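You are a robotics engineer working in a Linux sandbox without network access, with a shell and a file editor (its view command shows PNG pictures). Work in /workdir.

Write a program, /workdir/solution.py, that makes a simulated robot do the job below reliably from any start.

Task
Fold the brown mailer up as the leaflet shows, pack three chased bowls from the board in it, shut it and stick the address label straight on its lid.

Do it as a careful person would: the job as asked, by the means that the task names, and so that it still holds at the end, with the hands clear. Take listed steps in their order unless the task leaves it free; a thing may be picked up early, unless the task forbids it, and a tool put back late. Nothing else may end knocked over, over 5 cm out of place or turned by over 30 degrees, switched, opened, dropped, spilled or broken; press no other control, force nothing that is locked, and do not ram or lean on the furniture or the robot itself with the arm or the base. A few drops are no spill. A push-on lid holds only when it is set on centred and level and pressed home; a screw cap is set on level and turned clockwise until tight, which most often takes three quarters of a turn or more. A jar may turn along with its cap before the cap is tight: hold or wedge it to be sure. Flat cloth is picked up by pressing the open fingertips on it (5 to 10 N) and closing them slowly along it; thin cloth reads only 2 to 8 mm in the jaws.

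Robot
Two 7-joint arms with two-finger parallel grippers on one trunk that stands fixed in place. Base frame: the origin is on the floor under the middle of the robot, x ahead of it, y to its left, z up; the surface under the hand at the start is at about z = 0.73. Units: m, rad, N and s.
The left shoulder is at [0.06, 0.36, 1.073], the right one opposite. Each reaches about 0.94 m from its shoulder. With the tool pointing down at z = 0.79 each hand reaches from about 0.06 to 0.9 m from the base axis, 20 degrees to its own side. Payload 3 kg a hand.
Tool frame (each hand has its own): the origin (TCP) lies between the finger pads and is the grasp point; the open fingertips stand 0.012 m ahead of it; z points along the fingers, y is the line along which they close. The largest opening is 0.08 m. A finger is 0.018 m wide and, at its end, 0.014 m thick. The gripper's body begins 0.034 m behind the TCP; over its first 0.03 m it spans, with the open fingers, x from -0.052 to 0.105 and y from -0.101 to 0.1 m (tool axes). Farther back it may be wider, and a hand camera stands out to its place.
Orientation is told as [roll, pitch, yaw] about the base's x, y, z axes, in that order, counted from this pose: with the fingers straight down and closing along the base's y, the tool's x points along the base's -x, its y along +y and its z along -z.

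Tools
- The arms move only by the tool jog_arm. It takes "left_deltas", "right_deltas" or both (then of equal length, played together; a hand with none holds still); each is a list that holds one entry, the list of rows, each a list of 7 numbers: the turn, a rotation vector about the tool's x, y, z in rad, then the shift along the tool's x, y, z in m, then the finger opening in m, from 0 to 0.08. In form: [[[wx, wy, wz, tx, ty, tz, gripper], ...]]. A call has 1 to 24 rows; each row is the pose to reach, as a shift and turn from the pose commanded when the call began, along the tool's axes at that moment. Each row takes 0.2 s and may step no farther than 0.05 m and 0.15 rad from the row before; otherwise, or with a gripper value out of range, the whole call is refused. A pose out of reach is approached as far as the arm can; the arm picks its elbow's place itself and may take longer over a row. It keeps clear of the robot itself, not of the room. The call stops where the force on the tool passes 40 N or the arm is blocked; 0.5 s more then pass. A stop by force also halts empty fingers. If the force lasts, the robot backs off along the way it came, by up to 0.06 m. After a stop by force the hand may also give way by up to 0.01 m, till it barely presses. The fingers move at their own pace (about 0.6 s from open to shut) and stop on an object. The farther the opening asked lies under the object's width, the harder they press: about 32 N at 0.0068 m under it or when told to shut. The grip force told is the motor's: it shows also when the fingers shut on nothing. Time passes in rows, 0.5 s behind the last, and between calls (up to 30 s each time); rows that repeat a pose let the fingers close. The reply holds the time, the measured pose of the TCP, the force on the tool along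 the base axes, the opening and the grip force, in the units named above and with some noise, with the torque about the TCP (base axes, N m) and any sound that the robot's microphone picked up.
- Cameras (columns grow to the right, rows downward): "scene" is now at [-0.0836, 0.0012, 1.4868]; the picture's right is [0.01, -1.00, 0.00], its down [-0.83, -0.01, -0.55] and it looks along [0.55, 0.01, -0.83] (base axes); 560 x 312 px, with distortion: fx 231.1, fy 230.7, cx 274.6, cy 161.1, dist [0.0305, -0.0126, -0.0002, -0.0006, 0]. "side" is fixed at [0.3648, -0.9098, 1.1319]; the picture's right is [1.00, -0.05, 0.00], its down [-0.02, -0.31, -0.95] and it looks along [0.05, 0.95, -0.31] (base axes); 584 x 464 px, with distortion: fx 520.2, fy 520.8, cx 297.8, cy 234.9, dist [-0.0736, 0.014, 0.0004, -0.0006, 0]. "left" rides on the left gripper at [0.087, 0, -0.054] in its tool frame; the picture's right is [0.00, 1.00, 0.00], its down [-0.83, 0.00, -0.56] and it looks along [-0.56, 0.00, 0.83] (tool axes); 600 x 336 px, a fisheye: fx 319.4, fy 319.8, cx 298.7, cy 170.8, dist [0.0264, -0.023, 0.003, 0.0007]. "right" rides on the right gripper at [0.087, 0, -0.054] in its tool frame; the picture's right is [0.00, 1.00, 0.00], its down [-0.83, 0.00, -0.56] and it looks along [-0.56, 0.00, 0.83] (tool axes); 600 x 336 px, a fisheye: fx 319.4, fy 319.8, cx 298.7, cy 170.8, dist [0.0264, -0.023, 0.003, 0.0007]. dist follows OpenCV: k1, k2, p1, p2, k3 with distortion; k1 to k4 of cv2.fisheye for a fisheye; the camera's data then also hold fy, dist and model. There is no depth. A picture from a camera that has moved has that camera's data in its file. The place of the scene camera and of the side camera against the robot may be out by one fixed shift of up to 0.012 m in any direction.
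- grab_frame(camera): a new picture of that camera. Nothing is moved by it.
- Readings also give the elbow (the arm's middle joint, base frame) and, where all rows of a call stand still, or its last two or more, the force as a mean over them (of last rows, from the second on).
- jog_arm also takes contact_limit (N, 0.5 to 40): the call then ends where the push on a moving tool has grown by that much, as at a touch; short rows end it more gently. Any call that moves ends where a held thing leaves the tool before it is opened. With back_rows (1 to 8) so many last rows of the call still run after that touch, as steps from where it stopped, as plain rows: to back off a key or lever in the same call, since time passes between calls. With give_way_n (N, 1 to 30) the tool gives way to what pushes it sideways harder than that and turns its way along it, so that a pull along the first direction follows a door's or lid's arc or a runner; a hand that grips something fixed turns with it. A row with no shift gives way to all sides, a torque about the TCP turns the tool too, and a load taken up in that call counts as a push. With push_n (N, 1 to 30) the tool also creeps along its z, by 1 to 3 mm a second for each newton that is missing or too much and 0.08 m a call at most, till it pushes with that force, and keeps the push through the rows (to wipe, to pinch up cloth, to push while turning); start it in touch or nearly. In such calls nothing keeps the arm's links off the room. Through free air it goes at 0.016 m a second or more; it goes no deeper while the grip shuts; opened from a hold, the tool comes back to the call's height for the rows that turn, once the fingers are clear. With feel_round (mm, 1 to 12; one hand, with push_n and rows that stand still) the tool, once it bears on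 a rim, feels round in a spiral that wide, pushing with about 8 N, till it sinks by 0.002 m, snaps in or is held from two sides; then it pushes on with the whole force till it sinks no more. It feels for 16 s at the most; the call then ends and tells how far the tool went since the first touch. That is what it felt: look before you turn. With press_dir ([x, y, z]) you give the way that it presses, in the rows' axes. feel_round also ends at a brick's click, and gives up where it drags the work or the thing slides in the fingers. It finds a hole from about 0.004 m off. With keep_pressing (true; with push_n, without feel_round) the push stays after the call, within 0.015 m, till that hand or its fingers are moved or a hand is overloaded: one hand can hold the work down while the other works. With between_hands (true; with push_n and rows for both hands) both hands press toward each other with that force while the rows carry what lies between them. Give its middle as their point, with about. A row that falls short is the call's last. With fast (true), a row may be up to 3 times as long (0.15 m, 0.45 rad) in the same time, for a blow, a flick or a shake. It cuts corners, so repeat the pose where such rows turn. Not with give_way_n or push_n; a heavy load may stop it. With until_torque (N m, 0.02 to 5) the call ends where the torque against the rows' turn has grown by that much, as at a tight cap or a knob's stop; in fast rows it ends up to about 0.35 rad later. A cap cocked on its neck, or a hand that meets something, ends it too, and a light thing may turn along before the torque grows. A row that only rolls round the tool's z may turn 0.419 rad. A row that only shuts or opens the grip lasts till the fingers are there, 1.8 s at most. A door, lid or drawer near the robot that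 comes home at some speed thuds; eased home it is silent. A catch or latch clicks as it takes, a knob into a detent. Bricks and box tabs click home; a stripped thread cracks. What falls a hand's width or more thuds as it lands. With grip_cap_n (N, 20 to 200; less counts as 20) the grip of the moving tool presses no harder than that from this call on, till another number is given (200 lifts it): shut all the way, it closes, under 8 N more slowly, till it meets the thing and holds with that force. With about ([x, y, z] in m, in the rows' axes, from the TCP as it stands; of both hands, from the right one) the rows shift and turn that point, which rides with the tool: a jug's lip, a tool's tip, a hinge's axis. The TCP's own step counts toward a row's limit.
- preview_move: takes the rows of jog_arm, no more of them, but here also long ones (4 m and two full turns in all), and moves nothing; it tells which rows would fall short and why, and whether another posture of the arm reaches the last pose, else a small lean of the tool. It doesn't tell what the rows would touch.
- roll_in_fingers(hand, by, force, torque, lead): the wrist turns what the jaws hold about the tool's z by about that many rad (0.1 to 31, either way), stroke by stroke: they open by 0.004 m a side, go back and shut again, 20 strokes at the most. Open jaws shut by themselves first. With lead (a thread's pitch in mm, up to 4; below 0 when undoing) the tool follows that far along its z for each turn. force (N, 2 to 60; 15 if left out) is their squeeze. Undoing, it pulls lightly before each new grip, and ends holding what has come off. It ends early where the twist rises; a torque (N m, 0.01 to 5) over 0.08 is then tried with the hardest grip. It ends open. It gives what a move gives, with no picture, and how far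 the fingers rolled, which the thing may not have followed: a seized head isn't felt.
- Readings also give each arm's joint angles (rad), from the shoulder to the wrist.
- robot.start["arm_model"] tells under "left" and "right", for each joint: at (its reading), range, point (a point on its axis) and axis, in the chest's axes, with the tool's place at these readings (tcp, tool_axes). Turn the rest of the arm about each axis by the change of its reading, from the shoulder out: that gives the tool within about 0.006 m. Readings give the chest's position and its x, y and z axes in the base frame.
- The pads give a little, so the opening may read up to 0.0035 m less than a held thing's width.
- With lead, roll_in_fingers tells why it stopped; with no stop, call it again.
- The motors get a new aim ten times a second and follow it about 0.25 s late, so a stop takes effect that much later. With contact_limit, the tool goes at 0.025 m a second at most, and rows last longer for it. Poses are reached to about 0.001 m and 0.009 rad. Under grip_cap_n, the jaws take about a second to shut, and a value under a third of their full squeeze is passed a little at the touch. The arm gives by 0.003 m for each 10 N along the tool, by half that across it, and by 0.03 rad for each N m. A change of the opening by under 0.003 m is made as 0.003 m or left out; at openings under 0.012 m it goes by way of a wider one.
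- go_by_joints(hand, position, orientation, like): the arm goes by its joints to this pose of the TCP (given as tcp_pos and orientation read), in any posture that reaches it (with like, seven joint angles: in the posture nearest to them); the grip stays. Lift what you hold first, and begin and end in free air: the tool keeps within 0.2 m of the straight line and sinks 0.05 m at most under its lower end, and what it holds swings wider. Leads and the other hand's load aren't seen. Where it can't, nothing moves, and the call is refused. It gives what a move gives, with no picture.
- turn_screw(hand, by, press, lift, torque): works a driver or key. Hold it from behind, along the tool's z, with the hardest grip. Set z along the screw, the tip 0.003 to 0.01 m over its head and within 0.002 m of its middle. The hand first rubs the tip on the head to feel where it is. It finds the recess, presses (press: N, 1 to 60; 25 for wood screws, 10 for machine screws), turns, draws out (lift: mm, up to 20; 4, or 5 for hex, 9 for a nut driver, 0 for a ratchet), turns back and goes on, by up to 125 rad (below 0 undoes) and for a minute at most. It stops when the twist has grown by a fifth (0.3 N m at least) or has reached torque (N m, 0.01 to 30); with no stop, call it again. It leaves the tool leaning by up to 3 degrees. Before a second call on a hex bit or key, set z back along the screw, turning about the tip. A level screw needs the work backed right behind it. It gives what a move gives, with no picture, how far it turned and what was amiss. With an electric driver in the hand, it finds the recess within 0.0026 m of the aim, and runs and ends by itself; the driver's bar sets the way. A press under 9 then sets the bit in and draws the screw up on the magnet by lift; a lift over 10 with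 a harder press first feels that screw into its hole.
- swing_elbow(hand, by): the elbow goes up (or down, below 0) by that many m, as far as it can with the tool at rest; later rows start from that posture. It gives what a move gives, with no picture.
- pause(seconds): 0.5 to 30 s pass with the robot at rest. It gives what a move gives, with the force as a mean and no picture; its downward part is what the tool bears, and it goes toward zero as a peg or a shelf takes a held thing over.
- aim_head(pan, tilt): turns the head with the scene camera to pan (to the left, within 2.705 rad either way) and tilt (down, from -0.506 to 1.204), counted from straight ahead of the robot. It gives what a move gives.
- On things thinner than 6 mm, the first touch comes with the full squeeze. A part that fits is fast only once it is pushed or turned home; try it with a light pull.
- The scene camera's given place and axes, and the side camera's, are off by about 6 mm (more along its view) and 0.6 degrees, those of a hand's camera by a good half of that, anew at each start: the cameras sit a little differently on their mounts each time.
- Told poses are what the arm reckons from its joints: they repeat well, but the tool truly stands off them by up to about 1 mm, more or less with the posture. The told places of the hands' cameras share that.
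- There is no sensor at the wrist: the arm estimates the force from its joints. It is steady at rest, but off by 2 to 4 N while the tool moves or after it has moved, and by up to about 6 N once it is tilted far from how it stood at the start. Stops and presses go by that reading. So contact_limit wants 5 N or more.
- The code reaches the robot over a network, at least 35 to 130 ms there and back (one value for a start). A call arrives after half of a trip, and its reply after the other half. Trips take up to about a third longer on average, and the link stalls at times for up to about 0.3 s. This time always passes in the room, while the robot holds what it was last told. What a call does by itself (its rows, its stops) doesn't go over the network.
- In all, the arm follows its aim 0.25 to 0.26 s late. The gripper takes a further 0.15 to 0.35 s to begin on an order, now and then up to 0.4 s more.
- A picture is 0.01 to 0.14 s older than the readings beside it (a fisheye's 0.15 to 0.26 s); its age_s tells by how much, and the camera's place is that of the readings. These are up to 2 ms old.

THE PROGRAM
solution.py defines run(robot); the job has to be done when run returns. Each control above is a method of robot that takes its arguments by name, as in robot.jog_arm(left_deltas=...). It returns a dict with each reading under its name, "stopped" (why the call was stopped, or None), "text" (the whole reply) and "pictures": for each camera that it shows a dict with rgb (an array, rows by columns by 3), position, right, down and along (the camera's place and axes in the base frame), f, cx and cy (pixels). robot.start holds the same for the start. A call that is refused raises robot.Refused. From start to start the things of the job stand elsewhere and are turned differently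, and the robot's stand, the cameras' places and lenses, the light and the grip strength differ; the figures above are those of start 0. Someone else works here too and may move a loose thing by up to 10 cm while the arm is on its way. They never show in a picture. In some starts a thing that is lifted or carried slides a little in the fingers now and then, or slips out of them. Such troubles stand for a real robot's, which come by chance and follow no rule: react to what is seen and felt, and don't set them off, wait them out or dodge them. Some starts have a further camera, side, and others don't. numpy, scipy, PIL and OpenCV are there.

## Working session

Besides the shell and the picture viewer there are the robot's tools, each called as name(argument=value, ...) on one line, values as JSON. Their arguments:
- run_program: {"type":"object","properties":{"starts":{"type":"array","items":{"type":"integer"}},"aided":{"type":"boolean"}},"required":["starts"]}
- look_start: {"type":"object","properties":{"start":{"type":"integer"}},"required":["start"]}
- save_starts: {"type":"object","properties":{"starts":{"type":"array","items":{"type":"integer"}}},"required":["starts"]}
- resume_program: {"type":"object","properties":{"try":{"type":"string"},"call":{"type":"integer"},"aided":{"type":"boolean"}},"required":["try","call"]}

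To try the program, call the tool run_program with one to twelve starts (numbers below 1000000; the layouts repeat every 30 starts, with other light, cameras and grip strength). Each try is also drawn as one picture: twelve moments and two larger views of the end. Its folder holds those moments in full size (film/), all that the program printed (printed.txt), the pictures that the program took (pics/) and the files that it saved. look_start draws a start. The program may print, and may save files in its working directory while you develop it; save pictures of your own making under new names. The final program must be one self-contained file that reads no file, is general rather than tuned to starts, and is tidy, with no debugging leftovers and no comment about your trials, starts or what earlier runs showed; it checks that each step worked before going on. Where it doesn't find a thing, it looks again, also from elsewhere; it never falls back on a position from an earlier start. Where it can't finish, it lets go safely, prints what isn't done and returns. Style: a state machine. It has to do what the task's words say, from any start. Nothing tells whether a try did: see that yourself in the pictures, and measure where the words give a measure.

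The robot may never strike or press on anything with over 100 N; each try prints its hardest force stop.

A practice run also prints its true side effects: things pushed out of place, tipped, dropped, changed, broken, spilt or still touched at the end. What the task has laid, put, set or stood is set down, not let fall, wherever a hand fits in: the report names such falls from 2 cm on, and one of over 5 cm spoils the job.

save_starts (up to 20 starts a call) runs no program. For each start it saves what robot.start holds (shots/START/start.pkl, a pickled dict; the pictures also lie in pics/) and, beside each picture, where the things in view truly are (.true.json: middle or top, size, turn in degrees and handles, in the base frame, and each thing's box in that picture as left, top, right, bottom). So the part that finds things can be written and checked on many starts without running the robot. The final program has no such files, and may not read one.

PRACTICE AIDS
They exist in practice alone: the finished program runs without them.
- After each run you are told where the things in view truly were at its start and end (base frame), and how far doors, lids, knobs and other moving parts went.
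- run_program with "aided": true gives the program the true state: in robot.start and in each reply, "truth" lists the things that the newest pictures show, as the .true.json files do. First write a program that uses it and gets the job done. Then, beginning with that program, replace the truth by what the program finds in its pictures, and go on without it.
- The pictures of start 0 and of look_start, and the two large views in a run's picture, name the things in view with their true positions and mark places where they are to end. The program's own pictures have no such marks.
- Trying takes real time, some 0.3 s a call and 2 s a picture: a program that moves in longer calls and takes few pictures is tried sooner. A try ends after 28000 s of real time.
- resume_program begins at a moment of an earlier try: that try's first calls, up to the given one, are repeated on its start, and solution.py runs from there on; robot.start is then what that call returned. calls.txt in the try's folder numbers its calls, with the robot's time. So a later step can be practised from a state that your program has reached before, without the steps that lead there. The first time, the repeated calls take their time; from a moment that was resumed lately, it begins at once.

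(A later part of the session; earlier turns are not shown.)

```bash
cd /workdir && cat src/e_job.py
```

```text
# ---------------------------------------------------------------- the job

SAFE_HEIGHT = 235.0             # fingertips this high pass over the upright lid
BOWL_PLACES = [((34, -2), (56, 26)), ((-34, -2), (-56, 26)), ((0, -11), None)]    # set down at, pushed on to
TRIES = 3

State = namedtuple("State", "name action creases is_done")


def ears(side):
    return [part(side, "back ear"), part(side, "front ear")]


class Job:
    def __init__(self, robot):
        self.arms = Arms(robot)
        self.scene = Scene(self.arms)
        self.angles = self.scene.angles
        self.go, self.travel = self.arms.go, self.arms.travel
        self.work, self.wait = self.arms.work, self.arms.wait
        self.troubles = (Failed, robot.Refused)
        self.holding, self.latched = set(), set()
        self.attempt, self.labelled = 0, False

    # ---- the state machine

    def states(self):
        """In the leaflet's order: what each state does, which creases it moves and how to tell that it worked."""
        def past(angle, *creases):
            return lambda: all(self.angles[name] > angle for name in creases)

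        def side_states(side):
            outer, top, inner = (part(side, name) for name in SIDE_CHAIN)
            walls = ["front", "back"] * (side == LEFT)
            return [
                State(f"fold the {HAND[side]} ears in", lambda: self.fold_ears(side), walls + ears(side), past(55, *ears(side))),
                State(f"raise the {HAND[side]} side", lambda: self.raise_side(side), walls + [outer], past(25, outer)),
                State(f"roll the {HAND[side]} side in", lambda: self.fold_side(side), walls + [outer, (top, inner)],
                      lambda: side in self.latched and past(78, outer, top)()),
            ]

        def wing_state(side):
            wing = part(side, "wing")
            return State(f"fold the {wing}", lambda: self.fold_wing(side), [wing], past(78, wing))

        front = ["front", part(LEFT, "front ear"), part(RIGHT, "front ear")]
        return [
            State("find the things", self.survey, [], lambda: self.scene.loose),
            State("lift the front wall", self.lift_front, front, lambda: self.holding),
            State("crease the front wall", self.crease_front, front, past(88, "front")),
            State("start the back crease", self.crease_back, ["back", "front"], past(12, "back")),
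            State("lift the back wall", self.lift_back, ["back"], past(33, "back")),
            State("crease the back wall", self.push_back_over, ["back", "front"], past(76, "back")),
            *side_states(LEFT),
            *side_states(RIGHT),
            State("pack the bowls", self.pack, [], lambda: len(self.scene.packed) >= 3),
            State("fold the tuck flap", self.fold_tuck, ["tuck"], past(55, "tuck")),
            wing_state(LEFT),
            wing_state(RIGHT),
            State("bend the lid forward", self.bend_lid, ["lid"], past(30, "lid")),
            State("shut the lid", self.shut, ["lid"], past(85, "lid")),
            State("stick the label on", self.stick_label, ["lid"], lambda: self.labelled),
        ]

    def run(self):
        states = self.states()
        while states and self.attempt < TRIES:
            if self.carry_out(states[0]):
                states, self.attempt = states[1:], 0
            else:
                self.attempt += 1
        if states:
            print("Not done:", "; ".join(state.name for state in states))
        self.withdraw()

    def carry_out(self, state):
        """One attempt at a state, followed by a look at what came of it."""
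        print(f"{state.name}, attempt {self.attempt + 1}")
        if not self.succeeds(state.action):
            self.withdraw()
        if (self.scene.loose or self.scene.packed) and not self.succeeds(self.look, *state.creases):
            self.withdraw()
            return False
        return state.is_done()

    def succeeds(self, action, *arguments):
        try:
            action(*arguments)
        except self.troubles as trouble:
            print(f"Trouble: {trouble}")
            return False
        return True

    def withdraw(self):
        """Backs out of the last stroke, lets go of what the hands hold or press and takes them up out of the work."""
        def lift(side):
            hand = self.arms[side]
            if side in self.holding or hand.opening < hand.width - 0.5:
                self.work({side: [hand.pose, min(hand.width + 20, 80)]}, GENTLE)
            if hand.pose.p[2] < SAFE_HEIGHT - 20:
                back = hand.pose @ Pose((0, 0, -50))
                self.go({side: [back, back.shifted(0, 0, max(SAFE_HEIGHT - back.p[2], 0))]}, 15)

        self.succeeds(self.arms.retrace)
        for side in sorted(HAND, key=lambda side: (side in self.holding, -self.arms[side].pose.p[2])):
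            self.succeeds(lift, side)
        self.holding.clear()

    # ---- getting about

    @property
    def box(self):
        return self.scene.box

    def at(self, point, R):
        return self.box @ place(point, R)

    def outward(self, pose, side, x, y, z):
        """The pose shifted along the mailer's axes, x toward this side."""
        return pose.shifted(*self.box.R @ (side * x, y, z))

    def perch(self, side):
        """Where a hand waits and looks at the mailer from."""
        x, y, _ = clear_of_shoulder(side, self.box.p + (side * 160, -110, 0))
        return place((x, y, SAFE_HEIGHT), attitude(side, np.degrees(np.arctan2(y - self.box.p[1] - 40, 160))))

    def rest(self, *sides):
        for side in sides:
            self.travel(side, self.perch(side))

    def look(self, *creases):
        """Looks at the mailer with the hands that do not hold it."""
        sides = [side for side in (RIGHT, LEFT) if side not in self.holding]
        self.rest(*sides)
        self.scene.follow(self.scene.views(*sides), creases)

    def survey(self):
        self.go({side: [80, place((side * (330 + 30 * self.attempt), 400, 300), attitude(side, -90))] for side in HAND})
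        overview, views = self.scene.find_blank(0.9 - 0.1 * self.attempt), []
        x, y, _ = self.box((0, 40, 0))
        for heading, dx, dy, z in ((-90, 210 + 40 * self.attempt, -150, 270), (0, 150, -60, 200)):
            self.go({side: [place(clear_of_shoulder(side, (x + side * dx, y + dy, z)), attitude(side, heading))]
                     for side in HAND})
            views += self.scene.views(LEFT, RIGHT)
        self.rest(LEFT, RIGHT)
        self.scene.take_stock(overview, views + self.scene.views(LEFT, RIGHT))

    def station(self, y, left_room, right_room, behind=80):
        """A square place for the mailer at depth y, near the middle, with this room to either side."""
        low, high = self.scene.free_span(y - 80, y + behind)
        low, high = low + left_room, high - right_room
        return Pose((np.clip(0, low, high) if low < high else (low + high) / 2, y, 0))

    def depth(self, nearest, farthest):
        """The handiest depth for the mailer within these distances from the table's edge."""
        return np.clip(500, self.scene.edge + nearest, self.scene.edge + farthest)

    # ---- moving and holding the mailer

    def slide(self, goal):
        """Slides the flat blank over the table between two fingertips, one in a notch on either side."""
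        def hands(boxes, out, *heights):
            return {side: [0] + [in_notch(side, box, out, z) for box in boxes for z in heights] for side in HAND}

        self.go(hands([self.box], 8, 110, 12))
        self.go(hands([self.box], 8, 1), GENTLE)
        self.work(hands([self.box], 0, 1), GENTLE)
        self.work(hands(self.scene.free_way(goal), 0, 1), 12)
        self.scene.box = goal
        self.go(hands([goal], 3, 1, 100), 20)
        self.look()

    def pinch_front(self, side, x, lean, elbow=0):
        pose = self.box @ front_pinch(side, x, 89, lean)
        self.travel(side, pose @ Pose((0, 0, -75)), elbow)
        self.go({side: [30, pose]}, 15)
        self.close_on(side, "front wall")
        self.angles["front"] = 89

    def close_on(self, side, panel):
        self.arms.grip(side, 0)
        if not 1 < self.arms[side].width < 7:
            raise Failed(f"the {panel} is not in the fingers")
        self.holding.add(side)

    def carry(self, side, goal):
        """Draws the mailer to `goal` with the hand that holds it."""
        now = self.arms[side].aim
        then = goal @ self.box.inverse() @ now
        self.work({side: [now.shifted(0, 0, 2), then.shifted(0, 0, 2), then]}, 15)
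        self.scene.box = goal

    def bear_down(self, side, by):
        self.work({side: [self.arms[side].aim.shifted(0, 0, -by)]}, 2)

    def let_go(self, side, opening=30):
        self.work({side: [self.arms[side].pose]}, 2)
        self.arms.grip(side, opening)
        self.holding.discard(side)
        self.go({side: [self.arms[side].aim @ Pose((0, 0, -65))]}, 30)

    def pin(self, side, pose, opening, elbow=0):
        """Presses the card on the table with the fingertips at `pose`."""
        self.travel(side, pose.shifted(0, 0, 80), elbow)
        self.go({side: [opening, pose.shifted(0, 0, 16)]}, 20)
        self.work({side: [pose]}, GENTLE)
        self.bear_down(side, np.clip((16 - self.arms[side].force[2]) / 2.5, -2, 3))

    def hold_wall(self, side):
        pose = self.at((side * 99.8, -42, 32), attitude(side, -90))
        self.travel(side, pose.shifted(0, 0, 80))
        self.go({side: [40, pose]}, 16)
        self.arms.grip(side, 0)
        if not 6 < self.arms[side].width < 14:
            raise Failed("the side wall is not in the fingers")
        self.bear_down(side, 4)

    # ---- front and back wall

    def bring_to_edge(self):
        """Squares the blank with its front wall over the table's edge, where a finger gets under it."""
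        edge = self.scene.edge
        least, most = 13, np.clip(edge - ROBOT_FRONT - 5, 21, 35)
        goal = self.station(edge + HALF_DEPTH + FRONT_HEIGHT - (least + most) / 2, 232, 232)
        for _ in range(2 * TRIES):
            overhang = edge - self.box(wall_point("front", LIFTER_X, FRONT_HEIGHT, 0))[1]
            if least <= overhang <= most and abs(self.box.p[0] - goal.p[0]) < 15 and abs(yaw_of(self.box)) < 5:
                return
            self.slide(goal)
        raise Failed("the blank does not slide into place")

    def lift_front(self):
        """Lifts the front wall by its overhanging edge, and closes the right hand on it once it is upright."""
        def closing(opening):
            return [opening, self.box @ front_lift(92, opening)]

        first = self.angles["front"]
        if first < 25:
            self.bring_to_edge()
        holder = self.box @ place((-52, 68, 1), turn(EX, -3.5) @ attitude(LEFT, 0, 20), (0, 42, TIP))
        start = self.box @ front_lift(first, gap=6 + first / 5)
        self.travel(RIGHT, start.shifted(30, max(360 - start.p[1], 0), 80), 30)
        self.pin(LEFT, holder, 80)
        self.go({RIGHT: [80, start.shifted(0, 0, 22)]}, 20)
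        self.go({RIGHT: [start]}, GENTLE)
        if self.arms[RIGHT].pose.p[2] > start.p[2] + 3:
            raise Failed("the finger does not get past the table's edge")
        self.work({RIGHT: [self.box @ front_lift(first)]}, 2)
        self.work({RIGHT: [self.box @ front_lift(angle) for angle in steps(first, 92, 6)]
                   + [item for opening in steps(80, 12, 14) for item in closing(opening)]})
        self.arms.ease(LEFT)
        self.close_on(RIGHT, "front wall")
        self.go({LEFT: [self.outward(holder, LEFT, 30, 0, 90)]}, 30)
        self.work({RIGHT: [self.box @ front_pinch(RIGHT, LIFTER_X, 90, LIFTER_LEAN, 37)]}, GENTLE)
        self.angles["front"] = 90

    def stand_front_up(self):
        """Takes the slanting front wall between the right fingers, which set it upright as they close."""
        def astride(share):
            return self.box @ front_pinch(RIGHT, LIFTER_X, 90, LIFTER_LEAN, 37).shifted(0, share * (rear + fore) / 2, 0)

        angle = self.angles["front"]
        rear, fore = 16 - 24 * cos(angle) / sin(angle), -16 - FRONT_HEIGHT * cos(angle)
        self.travel(RIGHT, astride(1).shifted(0, 0, 70))
        self.go({RIGHT: [rear - fore, astride(1)]}, 15)
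        self.work({RIGHT: [item for share in steps(1, 0, 0.2)
                           for item in (12 + share * (rear - fore - 12), astride(share))]})
        self.close_on(RIGHT, "front wall")

    def crease_front(self):
        """Leans the front wall over in the right hand; the left then presses it further by its edge,
        so that it springs back to square."""
        def presser(angle, bearing=4.0):
            return (self.box @ front_press(angle)).shifted(0, 0, -bearing)

        deepest, hand = 153 + 3 * self.attempt, self.arms[LEFT]
        if not self.holding:
            self.stand_front_up()
        self.carry(RIGHT, self.station(self.depth(75, 165), 232, 232, 220))
        self.angles["front"] = 90
        self.look()
        upright = self.box.inverse() @ self.arms[RIGHT].pose
        self.work({RIGHT: [self.box @ hinge(vec(0, -HALF_DEPTH, MID), -EX, angle) @ upright for angle in steps(0, 28, 4)]})
        self.travel(LEFT, presser(114, -50))
        self.go({LEFT: [0, presser(114, -10)]}, 10)
        self.work({LEFT: [presser(114, 6)]}, GENTLE)
        self.let_go(RIGHT)
        self.work({LEFT: [presser(angle) for angle in steps(114, deepest, 5)]}, 5)
        for _ in range(3):
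            self.wait(1)
            self.bear_down(LEFT, np.clip(hand.pose.p[2] - presser(deepest, 0).p[2], -3, 4))
        self.wait(3)
        self.work({LEFT: [presser(angle, 1) for angle in steps(deepest, 110, 6)]}, 6)
        self.go({LEFT: [presser(98, -10), presser(95, -50)]}, 12)
        self.angles.update({"front": springs_back_to(deepest), **{part(side, "front ear"): -34 for side in HAND}})

    def crease_back(self):
        """Tips the base up about the pinned back wall; let down again, it lifts the lid off the table."""
        def tipped(first, last):
            return [self.box @ tipping(angle) @ front_pinch(LEFT, 70, 89 - min(angle, 10), 15)
                    for angle in steps(first, last, 4)]

        holder = self.at((70, 100, -2), attitude(RIGHT, 90, 15, 45))
        self.pinch_front(LEFT, 70, 15)
        self.pin(RIGHT, holder, 0, 20)
        self.work({LEFT: tipped(0, 60)})
        self.wait(3)
        self.work({LEFT: tipped(60, 30)})
        self.arms.ease(RIGHT)
        self.go({RIGHT: [holder.shifted(10, 10, 42), holder.shifted(90, 10, 110)]}, 25)
        self.travel(RIGHT, self.at((270, 60, 200), attitude(RIGHT, 0)))
        self.work({LEFT: tipped(30, 0)})
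        self.angles["back"] = 22
        self.carry(LEFT, self.station(self.depth(45, 165), 232, 232, 220))
        self.let_go(LEFT)

    def lift_back(self):
        def lifter(first, last):
            return [self.box @ back_lift(angle) for angle in steps(first, last, 6)]

        first, holder = self.angles["back"], self.at((-30, -22, -3), attitude(LEFT, -90, 8, -90))
< truncated lines 324-401 >
...ide, *shift) for shift in way_in]
        self.travel(side, way_in[0], 22 if (side, name) == (RIGHT, "back ear") else 0)
        self.go({side: [opening, *way_in, start]}, 20)
        self.work({side: pusher(first, deepest, 10)}, 10)
        self.wait(3)
        self.work({side: pusher(deepest, last, 12)}, 14)
        self.angles[part(side, name)] = springs_back_to(deepest - 8)
        self.go({side: [self.outward(self.arms[side].aim, side, *way_out)]}, 30)

    def raise_side(self, side):
        """The holding hand tips the mailer back, so that a finger gets under the side and raises it."""
        def lifter(first, last, size):
            return [self.box @ side_lift(side, angle) for angle in steps(first, last, size)]

        self.hold_front(-side)
        holder, start = self.arms[-side].aim, self.box @ side_lift(side, 0, 24)
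        tipped = [self.box @ tipping(angle) @ self.box.inverse() @ holder.shifted(0, 0, min(angle, 5))
                  for angle in range(0, 25, 3)]
        self.travel(side, self.outward(start, side, 35, -20, 90))
        self.go({side: [0, self.outward(start, side, 14, 0, 40)]})
        self.work({-side: tipped}, 8)
        self.go({side: [self.outward(start, side, 14, 0, 0), start]}, 12)
        self.work({-side: tipped[-2::-1],
                   side: [self.box @ side_lift(side, 20 * share, 24 * (1 - share)) for share in steps(0, 1, 1 / 8)]}, 5)
        self.work({side: lifter(20, 50, 6) + lifter(50, 92, 6)}, 10)
        self.wait(2)
        self.work({side: lifter(92, 52, 10) + lifter(52, 38, 14)}, 20)
        self.angles[part(side, "outer")] = 40
        self.go({side: [self.outward(self.arms[side].aim, side, 22, 0, 50)]}, 20)

    def hold_lid(self, side):
        """Holds the back wall square, and the mailer down, by the end of the tuck flap."""
        first, now = self.angles["back"], self.arms[side].aim
        pose = self.box @ lid_pinch(side, first)
        above = pose @ Pose((0, 0, -45))
        self.go({side: [70, now.shifted(0, 0, above.p[2] - now.p[2]), above, pose]}, 30)
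        self.close_on(side, "tuck flap")
        self.work({side: [(self.box @ lid_pinch(side, angle)).shifted(0, 0, -4)
                          for angle in (first, *steps(first, 93, 3))]}, 4)
        self.angles["back"] = 92

    def roll_side(self, side):
        """Rolls the inner wall over the ears, squeezes it against the outer one and presses its tabs home."""
        def astride(x, z, opening=56):
            return self.box @ straddle(side, x, z, opening)

        def raised(angle):
            x, _, z = side_point(side, (angle, 0, 0), 111.3)[0]
            return astride(side * x + 14, z - 17)

        def bent(angle):
            x, _, z = side_point(side, (90, angle, 0), WALL_HEIGHT + np.interp(angle, (0, 90), (40, 46)))[0]
            return astride(side * x + 14, z)

        def on_top(z):
            return self.at((side * 99.5, -5, z), attitude(side, -90))

        if self.angles[part(side, "top")] < 25:
            stroke = [raised(38), *map(raised, steps(38, 90, 6)), *map(bent, steps(0, 92, 8))]
        else:
            stroke = [astride(95, 85), astride(95, 62), bent(92)]
        self.travel(side, stroke[0].shifted(0, 0, 70))
        self.go({side: [56, stroke[0]]}, 16)
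        self.work({side: stroke[1:]}, 8)
        self.wait(2)
        self.work({side: [astride(64, 42), 42, astride(63, 40, 42), astride(63, 13, 42)]}, 4)
        for opening in (30, 20, 12):
            self.work({side: [opening, astride(105 - opening, 13, opening)]}, GENTLE)
            self.wait(0.5)
        self.work({side: [astride(94, 2, 12)]}, GENTLE)
        self.arms.grip(side, 0)
        self.wait(1)
        self.work({side: [astride(94, 13, 12)]}, GENTLE)
        self.arms.grip(side, 26)
        self.angles.update({part(side, name): 90 for name in ("front ear", "back ear", *SIDE_CHAIN)})
        self.go({side: [astride(94, 72, 12)]}, 20)
        self.go({side: [0, on_top(68)]})
        self.wait(0.5)
        self.work({side: [on_top(56)]}, 4)
        self.work({side: [on_top(44)]}, 2)
        self.wait(1)
        self.work({side: [on_top(56)]}, GENTLE)
        self.go({side: [on_top(100)]}, 20)

    # ---- the bowls

    def pack(self):
        self.travel(RIGHT, place((320, self.box.p[1], SAFE_HEIGHT), attitude(RIGHT, -45)))
        if self.attempt:
            self.look_into_box()
        for _ in range(3 - len(self.scene.packed)):
            count = len(self.scene.packed)
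            self.pack_bowl(*BOWL_PLACES[count])
            self.look_into_box()
            if len(self.scene.packed) <= count:
                raise Failed("the bowl is not in the mailer")

    def look_into_box(self):
        self.travel(LEFT, self.at((0, -30, 120), attitude(LEFT, -90)))
        views = self.scene.views(LEFT, RIGHT)
        self.scene.follow(views, [])
        self.scene.find_packed_bowls(views[0])
        self.go({LEFT: [self.at((-260, -40, 150), attitude(LEFT, -90))]})

    def find_bowl(self):
        """Brings the open left hand over the nearest loose bowl, and returns the middle of its rim."""
        R = attitude(LEFT, -90)
        lookouts = [self.scene.board((0, y, 220)) for y in (-60, 90)] + [self.box((-200, -40, 220))]
        bowl = None
        for _ in range(8):
            if not self.scene.loose and not lookouts:
                break
            if bowl is not None and not is_apart(bowl, self.scene.loose):
                target = min(self.scene.loose, key=lambda other: np.linalg.norm(other - bowl))
                if height < 100:
                    return target
                bowl, height = target, 75
                self.go({LEFT: [upright_or_leaning(LEFT, (*bowl[:2], height + TIP))]})
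            else:
                bowl, height = min(self.scene.loose, key=lambda p: p[1], default=None), 150
                point = lookouts.pop(0) if bowl is None else (bowl[0], bowl[1] - 20, height)
                self.travel(LEFT, place(clear_of_shoulder(LEFT, point), R))
                self.arms.grip(LEFT, 80)
            self.scene.find_loose_bowls(*self.scene.views(LEFT))
        raise Failed("no loose bowl is to be seen")

    def pack_bowl(self, spot, corner):
        R = attitude(LEFT, -90)

        def inside(x, y, z):
            return self.at((x, y, z), R)

        def above(z):
            return upright_or_leaning(LEFT, (*bowl[:2], z + TIP))

        bowl = self.find_bowl()
        self.go({LEFT: [above(55), above(bowl[2] - 11)]}, 15)
        self.arms.grip(LEFT, 0)
        if not 46 < self.arms[LEFT].width < 58:
            raise Failed("no bowl is in the fingers")
        self.scene.loose = [other for other in self.scene.loose if other is not bowl]
        x, y = spot
        abreast = place((min(bowl[0], self.box.p[0] - 240), self.box((0, y, 0))[1], 54), R)
        self.work({LEFT: [above(54), abreast, inside(-160, y, 54), inside(-150, y, 80), inside(x, y, 80),
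                          inside(x, y, 22)]}, 35, bears=())
        self.work({LEFT: [inside(x, y, 13)]}, GENTLE)
        self.arms.grip(LEFT, 62)
        self.go({LEFT: [inside(x, y, 45)]}, 20)
        if corner:
            self.go({LEFT: [24, inside(x, y, 46), inside(x, y - 40, 45), inside(x, y - 40, 14)]}, 15)
            self.work({LEFT: [inside(x, y - 30, 14), inside(corner[0], corner[1] - 33, 14)]}, 6)
            self.go({LEFT: [inside(corner[0], corner[1] - 40, 14)]}, 6)
        self.go({LEFT: [inside(x, -30, 100), 80, inside(0, -30, 120)]})

    # ---- tuck flap, wings and lid

    def fold_tuck(self):
        def pinched(first, last, size):
            return [self.box @ tuck_pinch(angle) for angle in steps(first, last, size)]

        self.hold_wall(RIGHT)
        pose = self.box @ tuck_pinch(0)
        self.travel(LEFT, pose.shifted(0, 0, 60))
        self.go({LEFT: [40, pose]}, 15)
        self.arms.grip(LEFT, 0)
        self.work({LEFT: pinched(0, 62, 4)})
        self.wait(3)
        self.work({LEFT: pinched(62, 31, 6)})
        self.angles["tuck"] = 33
        self.arms.grip(LEFT, 30)
        self.go({LEFT: [self.arms[LEFT].aim @ Pose((0, 0, -45))]})
        start, end = self.box @ tuck_push(18), self.box @ tuck_push(125)
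        self.go({LEFT: [start.shifted(0, 0, 35), start]})
        self.work({LEFT: [self.box @ tuck_push(angle) for angle in steps(18, 125, 6)]}, 6)
        self.wait(5)
        self.work({LEFT: [80, end.shifted(0, -16, 0)]}, GENTLE)
        self.angles["tuck"] = springs_back_to(125)
        self.go({LEFT: [end.shifted(0, -18, 80)]}, 20)
        self.rest(LEFT)
        self.let_go(RIGHT, 40)

    def fold_wing(self, side):
        def pusher(first, last, size):
            return [self.box @ wing_push(side, angle) for angle in steps(first, last, size)]

        start = self.box @ wing_push(side, -12)
        self.travel(side, self.outward(start, side, 80, -20, 90))
        self.hold_wall(-side)
        self.go({side: [0, self.outward(start, side, 40, 0, 20), start]}, 25)
        self.work({side: pusher(-12, 164, 8)}, 8)
        self.wait(6)
        self.work({side: pusher(164, 80, 12)}, 12)
        self.angles[part(side, "wing")] = 88
        self.go({side: [self.outward(self.arms[side].aim, side, 90, -30, 50)]})
        self.let_go(-side, 40)

    def bend_lid(self):
        def drawn(first, last):
            return [self.box @ lid_draw(angle) for angle in steps(first, last, 3)]

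        first = self.angles["lid"]
        start = self.box @ lid_draw(first)
        self.travel(RIGHT, start.shifted(0, 0, 70))
        self.go({RIGHT: [0, start.shifted(0, 0, 18)]}, 10)
        self.work({RIGHT: [start]}, GENTLE)
        self.work({RIGHT: drawn(first, 78)}, 6)
        self.wait(3)
        self.work({RIGHT: drawn(78, 45)}, 8)
        self.angles["lid"] = springs_back_to(78)
        self.go({RIGHT: [self.arms[RIGHT].aim.shifted(0, 0, 60)]}, 12)

    def shut(self):
        def astride(states):
            poses = [lid_straddle(*state) for state in states]
            return [item for opening, pose in poses for item in (opening, self.box @ pose)]

        tuck = self.angles["tuck"]
        opening, start = astride([(60, tuck)])
        home = astride([(90, 114, 1)])[1]
        stop = self.box @ backstop()
        behind = self.outward(stop, LEFT, 0, 22, 0)
        self.travel(LEFT, self.outward(behind, LEFT, 130, 0, 130), 25)
        self.go({LEFT: [80, self.outward(behind, LEFT, 20, 10, 70), behind]}, 25)
        self.work({LEFT: [stop]}, GENTLE)
        self.travel(RIGHT, self.outward(start, RIGHT, 20, -15, 90))
        self.go({RIGHT: [opening, start.shifted(0, 0, 50)]}, 15)
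        self.work({RIGHT: [start]}, 4)
        self.work({RIGHT: astride((60, angle) for angle in steps(tuck, 118, 4))}, GENTLE)
        self.wait(0.5)
        self.work({RIGHT: astride((angle, 179 - angle) for angle in steps(60, 70, 2))}, GENTLE)
        self.work({RIGHT: astride([(72, 114, 0.25), (74, 114, 0.45)])}, GENTLE)
        self.go({LEFT: [behind, self.outward(behind, LEFT, 30, 25, 30), self.outward(behind, LEFT, 170, 10, 60)]}, 25)
        self.work({RIGHT: astride((angle, 114, min((angle - 70) / 8, 1)) for angle in steps(74, 90, 2))}, GENTLE)
        self.bear_down(RIGHT, 7)
        self.wait(3)
        self.work({RIGHT: [home]}, GENTLE)
        self.angles["lid"] = 90
        self.go({RIGHT: [home.shifted(0, 0, 70)]}, 12)

    # ---- the label

    def stick_label(self):
        label = self.label_on_lid() if self.attempt else None
        if not label:
            self.take_label()
            self.lay_label()
            self.look("lid")
            label = self.label_on_lid()
        if not label:
            raise Failed("the label is not on the lid")
        self.press_label(label)
        self.labelled = True

    def take_label(self):
        """Peels the label off its feeder. If it is gone from there it may cling to a finger, so they shut all the same."""
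        self.travel(RIGHT, place(clear_of_shoulder(RIGHT, self.scene.label((-40, -20, 130))), attitude(RIGHT, -60)))
        label = self.scene.find_label(self.scene.views(RIGHT), self.scene.label, (120, 120))
        if not label:
            return self.arms.grip(RIGHT, 0)
        self.scene.set_label(label)
        pinch = label @ label_pinch(-8, -26, 4)
        before = pinch.shifted(*label.R @ (0, -30, 30))
        self.travel(RIGHT, before.shifted(0, 0, 70), 20)
        self.go({RIGHT: [44, before]}, 15)
        self.go({RIGHT: [pinch]}, 8)
        self.arms.grip(RIGHT, 0)
        self.work({RIGHT: [pinch.shifted(*label.R @ (0, -14, 70))]}, 5)

    def lay_label(self):
        """Sets the label's far edge on the lid and rolls it down from there, allowing for how it sits in the fingers.
        The left hand holds it down while the right one pulls free of the glue."""
        self.travel(LEFT, self.at((-50, 150, 225), attitude(LEFT, 60)))
        self.travel(RIGHT, self.box @ label_lowered(LABEL_TOUCH + 40))
        self.go({RIGHT: [self.box @ label_lowered(LABEL_TOUCH + 15)]}, 10)
        views = self.scene.views(LEFT)
        self.scene.follow(views, [])
        held = self.scene.find_label(views, self.arms[RIGHT].pose @ HELD_LABEL, (18, 18))
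        if not held:
            raise Failed("the label is not in the fingers")
        slip = (self.arms[RIGHT].pose @ HELD_LABEL).inverse() @ held
        regrip = HELD_LABEL @ flat(slip.p[0], 0, yaw_of(slip)).inverse() @ HELD_LABEL.inverse()
        heights = steps(LABEL_TOUCH + 15, 15, 3)
        self.work({RIGHT: [self.box @ label_lowered(height) @ regrip for height in heights]}, GENTLE)
        holder = self.box @ label_holder()
        self.go({LEFT: [12, self.outward(holder, LEFT, 0, 50, 90), holder.shifted(0, 0, 20)]}, 25)
        self.work({LEFT: [holder.shifted(0, 0, -5)]}, GENTLE)
        self.work({RIGHT: [10, self.arms[RIGHT].aim @ Pose((0, -5, 0))]}, GENTLE)
        self.wait(1)
        self.work({RIGHT: [self.outward(self.arms[RIGHT].aim, RIGHT, 0, -45, 0)]}, GENTLE)
        self.arms.ease(LEFT)
        self.go({LEFT: [holder.shifted(0, 0, 20), self.outward(holder, LEFT, 60, 70, 110)]}, 25)
        self.go({RIGHT: [self.outward(self.arms[RIGHT].aim, RIGHT, 0, -10, 70)]}, 15)
        self.travel(LEFT, self.at((-200, 100, SAFE_HEIGHT), attitude(LEFT, 20)))

    def label_on_lid(self):
        return self.scene.find_label(self.scene.views(LEFT, RIGHT), self.box @ Pose((0, 0, RIM - 2)), (66, 24))

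    def press_label(self, label):
        """Dabs the label down all over, from its stuck end on."""
        def tip(x, y, z):
            return label @ place((x, y, z), attitude(RIGHT, -90))

        spots = [(x, y) for y in (30, 10, -10, -30) for x in (-15, 15)]
        self.travel(RIGHT, tip(*spots[0], 60))
        self.go({RIGHT: [0, tip(*spots[0], 12)]}, 15)
        self.work({RIGHT: [tip(*spot, z) for spot in spots for z in (8, -5, -5, -5, 8)]}, 5)
        self.go({RIGHT: [tip(*spots[-1], 60)]}, 20)


def run(robot):
    Job(robot).run()
```

```bash
cd /workdir && sed -n 318,405p src/e_job.py
```

```text
    def lift_back(self):
        def lifter(first, last):
            return [self.box @ back_lift(angle) for angle in steps(first, last, 6)]

        first, holder = self.angles["back"], self.at((-30, -22, -3), attitude(LEFT, -90, 8, -90))
        start = self.box @ back_lift(first - 3)
        self.travel(RIGHT, start.shifted(130, -20, 110))
        self.pin(LEFT, holder, 70)
        self.go({RIGHT: [0, start.shifted(50, 0, 50), start]}, 25)
        self.work({RIGHT: lifter(first, 100)}, 20)
        self.wait(3)
        self.work({RIGHT: lifter(100, 40)}, 25)
        self.angles["back"] = 54
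        self.arms.ease(LEFT)
        self.go({LEFT: [holder.shifted(0, 0, 80)], RIGHT: [self.arms[RIGHT].aim.shifted(150, -20, 60)]}, 25)

    def push_back_over(self):
        def pusher(first, last, *height):
            return [self.box @ back_push(angle, *height) for angle in steps(first, last, 5)]

        first, holder = self.angles["back"], self.at((-198, 0, -4), attitude(LEFT, 0))
        start = (self.box @ back_push(first, 215)).shifted(0, 10, -22)
        self.pin(LEFT, holder, 50)
        self.travel(RIGHT, self.outward(start, RIGHT, 170, -30, 50))
        self.go({RIGHT: [0, self.outward(start, RIGHT, 120, 0, 0), start]})
        self.work({RIGHT: pusher(first, 132)}, 20)
        self.work({RIGHT: [self.box @ back_push(132, 60), self.box @ back_push(134, 46)]}, 12)
        self.work({RIGHT: pusher(134, 158, 46)}, 4)
        self.wait(6)
        self.work({RIGHT: [self.box @ back_push(132, 46), self.box @ back_push(130)] + pusher(130, 78)}, 20)
        self.angles["back"] = 86
        self.arms.ease(LEFT)
        self.go({RIGHT: [self.arms[RIGHT].aim.shifted(0, 10, 60)], LEFT: [holder.shifted(0, 0, 110)]})
        self.go({RIGHT: [self.at((200, 30, 260), attitude(RIGHT, -90))]})

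    # ---- ears and side walls

    def hold_front(self, side):
        """Takes the mailer by its front wall to where there is room to work on its other side, and holds it there."""
        if side in self.holding:
            return
        self.pinch_front(side, *((82, 22, 21) if side == RIGHT else (72, 28, 0)))
        self.carry(side, self.station(self.depth(65, 260), *((240, 232) if side == RIGHT else (125, 315))))
        self.bear_down(side, 6)
        self.look()

    def fold_ears(self, side):
        self.hold_front(-side)
        if self.angles[part(side, "back ear")] <= 55:
            self.fold_ear(side, "back ear", back_ear_push, (-23, 136, 66), [(50, -5, 120), (18, 0, 50)], (20, -10, 70))
        if self.angles[part(side, "front ear")] <= 55:
            self.fold_ear(side, "front ear", front_ear_push, (-45, 145, 72), [(0, 0, 70)], (25, -10, 70))

    def fold_side(self, side):
        if side == RIGHT:
            self.hold_front(LEFT)
        else:
            if self.holding:
                self.let_go(RIGHT)
                self.scene.follow(self.scene.views(LEFT), ["back"])
            self.hold_lid(RIGHT)
            self.look()
        clicks = self.arms.clicks
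        self.roll_side(side)
        if self.arms.clicks > clicks:
            self.latched.add(side)
        if side == RIGHT:
            self.bear_down(LEFT, -6)
            self.rest(RIGHT)
            self.carry(LEFT, self.station(self.depth(65, 260), 220, 240))
        self.let_go(-side)
        self.go({-side: [self.outward(self.arms[-side].aim, -side, 0, -50, 0)]})
        self.angles["back"] = self.angles["front"] = 90

    def fold_ear(self, side, name, push, stroke, way_in, way_out):
        def pusher(first, last, size):
            poses = [push(side, self.angles, angle) for angle in steps(first, last, size)]
            return [item for opening, pose in poses for item in (opening, self.box @ pose)]

        first, deepest, last = stroke
        opening, start = push(side, self.angles, first)
        start = self.box @ start
        way_in = [self.outward(start, side, *shift) for shift in way_in]
        self.travel(side, way_in[0], 22 if (side, name) == (RIGHT, "back ear") else 0)
        self.go({side: [opening, *way_in, start]}, 20)
        self.work({side: pusher(first, deepest, 10)}, 10)
        self.wait(3)
```

```bash
cd /workdir && cat src/d_layout.py src/d_scene.py; ls dev; cat dev/mk3 dev/res dev/ed.py dev/dry2.py
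```

```text
# ---------------------------------------------------------------- what stands where

BOARD, FEEDER = vec(70, 150), vec(60, 59)       # half sizes
LABEL, LABEL_HEIGHT = vec(30, 40), 75.0
FEEDER_BEHIND_LABEL = 43.0
BOWL_RADIUS, BOWL_HEIGHT, BOARD_HEIGHT = 27.0, 22.0, 10.0
ROBOT_FRONT = 185.0             # the robot's platform ends short of this
TABLE_ROOM = 440.0              # the table is clear this far from its front edge


def flat(x, y, yaw=0.0, z=0.0):
    return Pose((x, y, z), turn(EZ, yaw))


def along(outline, spacing):
    """Points along a closed outline, with the direction of the outline at each."""
    points, directions = [], []
    for a, b in zip(outline, np.roll(outline, -1, 0)):
        length = np.linalg.norm(b - a)
        if length > 0.5:
            count = max(round(length / spacing), 1)
            points += [a + (b - a) * (n + 0.5) / count for n in range(count)]
            directions += [(b - a) / length] * count
    return np.array(points), np.array(directions)


def rectangle(half):
    return np.array([(x * half[0], y * half[1], 0) for x, y in ((-1, -1), (1, -1), (1, 1), (-1, 1))])


def distance_to(pose, half, points):
    """How far the points lie outside a rectangle, seen from above; below zero inside."""
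    beyond = np.abs(pose.inverse()(points)[..., :2]) - half
    return np.linalg.norm(np.maximum(beyond, 0), axis=-1) + np.minimum(beyond.max(-1), 0)


class Layout:
    """What is known of the mailer and of the things around it, in the working frame."""

    def __init__(self):
        self.box, self.angles = flat(0, 520), {name: 0.0 for name in PANELS}
        self.board = self.label = self.feeder = self.edge = None
        self.loose, self.packed = [], []    # the bowls' rims: outside the mailer, and inside it in its frame

    def is_inside(self, bowl):
        return distance_to(self.box, (HALF_WIDTH, HALF_DEPTH), bowl) < -10

    def obstacles(self):
        bowls = [(flat(*bowl[:2]), vec(BOWL_RADIUS, BOWL_RADIUS)) for bowl in self.loose]
        return [(self.board, BOARD), (self.feeder, FEEDER), (self.label, LABEL), *bowls]

    def free_span(self, near, far):
        """From where to where the table is clear, from left to right, between these depths."""
        points = np.vstack([pose(along(rectangle(half), 10)[0]) for pose, half in self.obstacles()])
        x = points[:, 0] + np.sign(points[:, 0]) * 0.8 * np.abs(points[:, 1] - np.clip(points[:, 1], near, far))
        return x[x < 0].max(), x[x > 0].min()

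    def free_way(self, goal):
        """Places of the flat blank on its way to `goal` that keep it off the other things."""
        rim = np.vstack([along(panel[3], 20)[0] for panel in PANELS.values()])
        pivot, first = vec(0, 40, 0), yaw_of(self.box)
        farthest = max(self.box(rim)[:, 1].max(), self.edge + TABLE_ROOM)

        def way(bulge):
            shares = np.linspace(0, 1, 13)[1:]
            return [Pose(self.box(pivot) + s * (goal(pivot) - self.box(pivot)) + 4 * s * (1 - s) * bulge,
                         turn(EZ, first + s * wrap(yaw_of(goal) - first))) @ Pose(-pivot) for s in shares]

        def cost(bulge):
            points = np.array([pose(rim) for pose in way(bulge)])
            gaps = [distance_to(pose, half, points).min(1) for pose, half in self.obstacles()]
            gaps += [points[..., 1].min(1) - max(ROBOT_FRONT, self.edge - 70), farthest - points[..., 1].max(1)]
            return np.sum(np.maximum(18 - np.array(gaps), 0) ** 2) + 0.1 * np.linalg.norm(bulge)

        return way(min((vec(x, y, 0) for x in range(-75, 76, 25) for y in range(-50, 76, 25)), key=cost))


# ---------------------------------------------------------------- seeing

MOUNT_PLAY = vec(2, 2, 5, 0.35, 0.35, 0.35)     # how far a hand's camera may sit off its told place and axes
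CLEARLY_SEEN = 0.5                              # share of an outline along which edges must run
BOWL_RIM = strokes_of(circle(BOWL_RADIUS - 1), 4)
BOWL_SEATS = [vec(0, y, BOWL_HEIGHT) for y in (-95, 0, 95)]
LADEN_BOARD = np.vstack([strokes_of(rectangle(BOARD), 4)] + [BOWL_RIM + seat for seat in BOWL_SEATS])
TRAVEL = {"front": (0, 125), "back": (0, 110), "lid": (0, 92), "tuck": (0, 125),
          "ear": (-60, 115), "outer": (0, 90), "top": (0, 90), "wing": (0, 110)}
LABEL_RIM = strokes_of(rectangle(LABEL), 3)


def clearness(sights, pose):
    """The share of the outlines in view along which the pictures show an edge."""
    edge, length = np.sum([[values.sum() for values in view.trace(pose(strokes), FINE)] for view, strokes in sights], 0)
    return edge / (length + 30)


def locate(sights, near, reach, turns, spacing, blur=COARSE):
    """The best pose within reach for outlines that are each paired with a view, or None if none fits."""
    poses = [settle(sights, pose) for pose in [near] + search(sights, near, reach, turns, spacing, blur=blur)]
    best = max(poses, key=lambda pose: support(sights, pose, FINE))
    return best if clearness(sights, best) > CLEARLY_SEEN else None


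def is_apart(bowl, others):
    return all(np.linalg.norm(bowl - other) > 1.3 * BOWL_RADIUS for other in others)


def in_all(views, strokes):
    return [(view, strokes) for view in views]


class Scene(Layout):
    """Keeps the layout up to date from pictures."""

    def __init__(self, arms):
        super().__init__()
        self.arms, self.outline = arms, Outline()
        self.mounts = {camera: Pose() for camera in ("scene", *HAND.values())}
        self.card_redness = {}

    def view(self, camera):
        picture = self.arms.robot.grab_frame(camera=camera)["pictures"][camera]
        return View(camera, picture, self.mounts[camera], self.arms.hands.values())

    def views(self, *sides):
        self.arms.wait(0.5)
        return [self.view(HAND[side]) for side in sides]

    def sights(self, views, angles):
        return [(view, self.outline.seen_from(self.box.inverse()(view.pose.p), angles)) for view in views]

    # ---- the first look round

    def find_blank(self, tilt):
        """Finds the flat blank roughly with the head's camera, and returns the view."""
        self.arms.read(self.arms.robot.aim_head(pan=0, tilt=tilt))
        self.arms.wait(0.5)
        view = self.view("scene")
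        box = locate(self.sights([view], {}), flat(0, 520), (220, 230), np.arange(-180, 180, 6), 12, MEDIUM)
        if not box:
            raise Failed("the blank is not to be seen")
        self.box = box
        return view

    def take_stock(self, overview, views):
        """Finds all things from an overview and from views of the hands' cameras, which it calibrates."""
        rough = self.box
        self.box = locate(self.sights(views, {}), rough, (120, 120), np.arange(-12, 13, 3), 10) or rough
        self.calibrate(views)
        if any(clearness([sight], self.box) < CLEARLY_SEEN for sight in self.sights(views, {})):
            raise Failed("the views of the blank do not agree")
        overview.pose = self.box @ rough.inverse() @ overview.pose
        self.card_redness = {view.camera: np.median(view.redness(self.box(circle(45)))) for view in views}
        self.edge = self.find_edge(views)
        views = [overview, *views]
        self.board = locate(in_all(views, LADEN_BOARD), flat(-360, self.edge + 200, 0, BOARD_HEIGHT),
                            (170, 170), np.arange(-90, 90, 5), 8)
        label = locate(in_all([view.of_white() for view in views], LABEL_RIM),
                       flat(320, self.edge + 150, 0, LABEL_HEIGHT), (176, 176), np.arange(-90, 90, 10), 8)
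        if not (self.board and label):
            raise Failed("the board or the label is not to be seen")
        self.loose = list(self.board(BOWL_SEATS))
        self.set_label(label)

    def set_label(self, label):
        self.label, self.feeder = label, label @ Pose((0, FEEDER_BEHIND_LABEL, 0))

    def calibrate(self, views):
        """Fits the blank's pose together with how the hands' cameras truly sit on their mounts."""
        sights, start = self.sights(views, {}), self.box

        def assume(values):
            self.box = nudged(start, *values[:3] * (10, 10, 3))
            for camera, offset in zip(HAND.values(), values[3:].reshape(2, 6) * MOUNT_PLAY):
                self.mounts[camera] = Pose(offset[:3], Rotation.from_rotvec(offset[3:], degrees=True).as_matrix())
            for view in views:
                view.pose = view.told @ self.mounts[view.camera]

        def pixels(values):
            assume(values)
            return np.concatenate([view.project(self.box(strokes)).ravel() for view, strokes in sights])

        def fit(values, blur):
            assume(values)
            return support(sights, self.box, blur) - 5 / blur * values @ values

        values = np.zeros(15)
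        slopes = np.array([pixels(step) - pixels(values) for step in np.eye(15)])
        even = np.linalg.inv(np.linalg.cholesky(slopes @ slopes.T / slopes.shape[1] + 0.002 * np.eye(15)))
        for blur in (COARSE, MEDIUM, FINE):
            values += climb(lambda change: fit(values + change @ even, blur), 15) @ even
        assume(values)

    def find_edge(self, views):
        """The depth of the table's front edge: where its wood, redder than the card, begins."""
        x, y, _ = self.box.p
        depths = np.arange(y - 380, y - 20)
        grid = np.stack(np.meshgrid(np.arange(x - 300, x + 301, 10), depths, 0), -1)[:, :, 0]
        bare = self.outline.panel_at(self.box.inverse()(grid)) < 0
        wood = shown = 0
        for view in views:
            weight = view.shows(grid) * bare * (depths < view.pose.p[1])[:, None]
            wood += (weight * (view.redness(grid) > self.card_redness[view.camera] - 0.08)).sum(1)
            shown += weight.sum(1)
        rise = np.correlate(wood / (shown + 5), [-1 / 30] * 30 + [1 / 10] * 10)
        if rise.max() < 0.5:
            raise Failed("the table's edge is not to be seen")
        return depths[rise.argmax() + 30] - 0.5

    # ---- keeping track

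    def follow(self, views, creases):
        """Updates the mailer's pose and the angles of these creases; those in a tuple share one angle."""
        box = locate(self.sights(views, self.angles), self.box, (120, 120), np.arange(-24, 25, 6), 12)
        if not box:
            raise Failed("the mailer is not to be seen")
        self.box = box
        creases = [names if isinstance(names, tuple) else (names,) for names in creases]
        fits = [self.refit(views, creases, reaches) for reaches in ((12, 12), (120, 9))[:1 + bool(creases)]]
        _, self.box, angles = max(fits, key=lambda fit: fit[0])
        self.angles.update(angles)

    def refit(self, views, creases, reaches):
        """Fits the creases one by one and then the pose, once for each reach. Returns merit, pose and angles."""
        def merit(angles, blur):
            surprise = sum(np.log1p(abs(angles[names[0]] - self.angles[names[0]]) / 3) for names in creases)
            return support(self.sights(views, angles), box, blur) - 10 * surprise

        def variants(names, reach, step):
            values = np.clip(angles[names[0]] + np.arange(-reach, reach + 1, step), *TRAVEL[names[0].split()[-1]])
            return [{**angles, **dict.fromkeys(names, value)} for value in np.unique(values)]

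        box, angles = self.box, self.angles
        for reach in reaches:
            for names in creases:
                angles = max(variants(names, reach, 3), key=lambda angles: merit(angles, MEDIUM))
                angles = max(variants(names, 3, 1), key=lambda angles: merit(angles, FINE))
            box = settle(self.sights(views, angles), box)
        return merit(angles, FINE), box, angles

    def bowls_in(self, view, middle, reach):
        """The middles of golden rims with silver inside them, within reach of `middle` and at its height."""
        def redness(pose, radius):
            return np.median(view.redness(pose(circle(radius))))

        sights, rims = [(view, BOWL_RIM)], []
        poses = [settle(sights, pose) for pose in search(sights, Pose(middle), reach, [0], 4, 10, MEDIUM)]
        for pose in sorted(poses, key=lambda pose: -clearness(sights, pose)):
            golden = max(redness(pose, 25), redness(pose, 26)) > redness(pose, 14) + 0.15
            if golden and clearness(sights, pose) > CLEARLY_SEEN and is_apart(pose.p, rims):
                rims.append(pose.p)
        return rims

    def find_loose_bowls(self, view):
        """Updates the bowls outside the mailer, as far as the view covers them."""
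        def covered(bowl):
            return distance_to(flat(x, y), reach, bowl) < 0 and view.shows(bowl + circle(BOWL_RADIUS)).mean() > 0.8

        x, y, _ = view.pose((0, 0, view.pose.p[2])) + (0, 40, 0)
        reach, seen = (200, 180), []
        for z in (BOARD_HEIGHT, 0):
            seen += [rim for rim in self.bowls_in(view, (x, y, z + BOWL_HEIGHT), reach)
                     if (distance_to(self.board, BOARD, rim) < 0) == (z > 0)
                     and rim[1] > self.edge and not self.is_inside(rim) and is_apart(rim, seen)]
        self.loose = seen + [bowl for bowl in self.loose if is_apart(bowl, seen) and not covered(bowl)]

    def find_packed_bowls(self, view):
        rims = self.bowls_in(view, self.box((0, 0, CARD + BOWL_HEIGHT)), (76, 44))
        self.packed = [self.box.inverse()(rim) for rim in rims if self.is_inside(rim)]

    def find_label(self, views, near, reach):
        """The label's pose within reach of `near` and in its plane, or None."""
        views = [view.of_white().about(near) for view in views]
        label = locate(in_all(views, LABEL_RIM), Pose(), reach, np.arange(-40, 41, 8), 6)
        return label and near @ label
c1.py
c2.py
c3.py
chk.py
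dev.py
dev2.py
dq.py
dry.py
dry0.py
dry2.py
dryscene.py
e1.py
e10.py
e11.py
e12.py
e13.py
e14.py
e15.py
e16.py
e17.py
e18.py
e19.py
e2.py
e20.py
e3.py
e4.py
e5.py
e6.py
e7.py
e8.py
e9.py
e_job_old.py
ed.py
edges.py
fake.py
final
k2.py
kin.py
lg.py
lib0.py
mk
mk2
mk3
o
o1.py
o2.py
o3.py
opt.py
opt_ear.py
r1.py
r2.py
res
scan.py
shadow.py
show.py
stage.py
steps.py
t1.py
t2.py
t3.py
t4.py
t5.py
t6.py
truth.py
upto.py
v0.py
v1.py
v10.py
v2.py
v3.py
v4.py
v5.py
v6.py
v7.py
v8.py
v9.py
x1.py
x2.py
x3.py
x4.py
x5.py
x6.py
x7.py
x8.py
#!/bin/bash
cd /workdir; cat src/a_geo.py src/b_arms.py src/c_moves.py src/d_layout.py src/d_view.py src/d_scene.py dev/dev2.py dev/shadow.py src/e_job.py $(for f in "$@"; do echo dev/$f; done) > solution.py; python3 -c "import ast;ast.parse(open('solution.py').read())"
#!/usr/bin/env python3
"""res RUN TIME extra.py|first[:last] -> builds solution.py to resume at the last call up to TIME"""
import sys,pickle,glob,os,subprocess,numpy as np,re
os.chdir('/workdir'); RUN,T=sys.argv[1],float(sys.argv[2])
f=open(f'runs/{RUN}/log.pkl','rb'); L=[]
while f.peek(1): L.append(pickle.load(f))
i=max(i for i,r in enumerate(L) if r['time']<=T+0.5); r=L[i]
nxt=L[min(i+1,len(L)-1)]
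S=nxt.get('job') if len(sys.argv)>4 else r.get('job')
P=lambda p:(np.array(p[0]).tolist(),np.array(p[1]).tolist())
if not S:
    exec(open('dev/dry0.py').read()); n=int(RUN.split('start')[1])%30; fk_=Fake(n,0,False); TT={t['name']:t for t in fk_.start['truth']}
    D=[pickle.load(open(p,'rb')) for p in sorted(glob.glob(f'runs/{RUN}/p*.pkl'))]; k=max(k for k,d in enumerate(D) if d['reply']['time']<=T+0.5); d=D[k]
    out=open(f'runs/{RUN}/out.txt').read(); m=[m for m in re.finditer(r'<\d+ t(\d+)> M=(\S+),(\S+),(\S+)',out) if float(m[1])<=T+1][-1]
    Q=lambda p:(p.p.tolist(),p.R.tolist())
    S=dict(box=Q(flat(*map(float,m.groups()[1:]))),angles={a:float(b) for a,b in d['expected'][2].items()},edge=float(re.search(r'edge (\d+)',out)[1]),board=Q(flat(*tpose(TT['board']).p[:2],yaw_of(tpose(TT['board'])),10)),label=Q(tpose(TT['address label'])),
      loose=[(tpose(t).p+(0,0,11)).tolist() for t in fk_.start['truth'] if 'bowl' in t['name']],packed=[],mounts={c:P(next(e['mount'] for e in D[7:] if c in e['picture'].get('camera',c) and e['picture']['f']==fk_.start['pictures'][c]['f'])) if 0 else P(pickle.load(open(sorted(glob.glob(f'runs/{RUN}/p*_{c}.pkl'))[4],'rb'))['mount']) for c in('left','right')},redness={a:float(b) for a,b in d['redness'].items()},holding=[],latched=[])
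S['aim']={k:P(a) for k,a in nxt['aim'].items()}
calls=[l.split() for l in open(f'runs/{RUN}/calls.txt')]; call=max(int(c[0]) for c in calls if c[0].isdigit() and float(c[1])<=r['time']+0.06)
x=sys.argv[3]
subprocess.run(['dev/mk3']+[x]*x.endswith('.py'))
with open('solution.py','a') as f:
    f.write(f'\nSTATE={S!r}\n')
    if not x.endswith('.py'): f.write(f'def run(robot): go_on(resumed(robot),{x.replace(":",",")})\n')
print("try",RUN,'call',call,'t',r['time'],r['where'])
def sub(p,a,b,n=1):
    s=open(p).read(); assert s.count(a)==n,(p,a,s.count(a)); open(p,'w').write(s.replace(a,b))
def between(p,a,b,new):
    s=open(p).read(); i=s.index(a); j=s.index(b,i); open(p,'w').write(s[:i]+new+s[j:])
G='src/a_geo.py'; A='src/b_arms.py'; M='src/c_moves.py'; L='src/d_layout.py'; V='src/d_view.py'; S='src/d_scene.py'; J='src/e_job.py'
"""dry2.py nstates layout:edge,..."""
exec(open('/workdir/dev/dry0.py').read())
import io,contextlib
N=int(sys.argv[1])
for arg in sys.argv[2].split(','):
    n,e=arg.split(':'); r=Fake(int(n),float(e),True); r.job=Job(r)
    with contextlib.redirect_stdout(io.StringIO()) as out:
        try: r.job.survey(); r.issues={}; r.job.bring_to_edge()
        except Failed as t: print('FAILED',t)
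    print(f'== {arg} t={r.st["time"]:.0f}',*[l for l in out.getvalue().split('\n') if l.startswith(('Not','FAIL','Trouble'))],end=' ')
    G={}
    for (kind,w),(v,x) in r.issues.items():
        if not ('card' in kind and v>-2.5): G.setdefault(kind,[]).append((v,x,w))
    print(*[f'| {kind}: {min(L)[0]:.0f} {min(L)[1]} @{min(L)[2][:12]}' for kind,L in G.items()])
```

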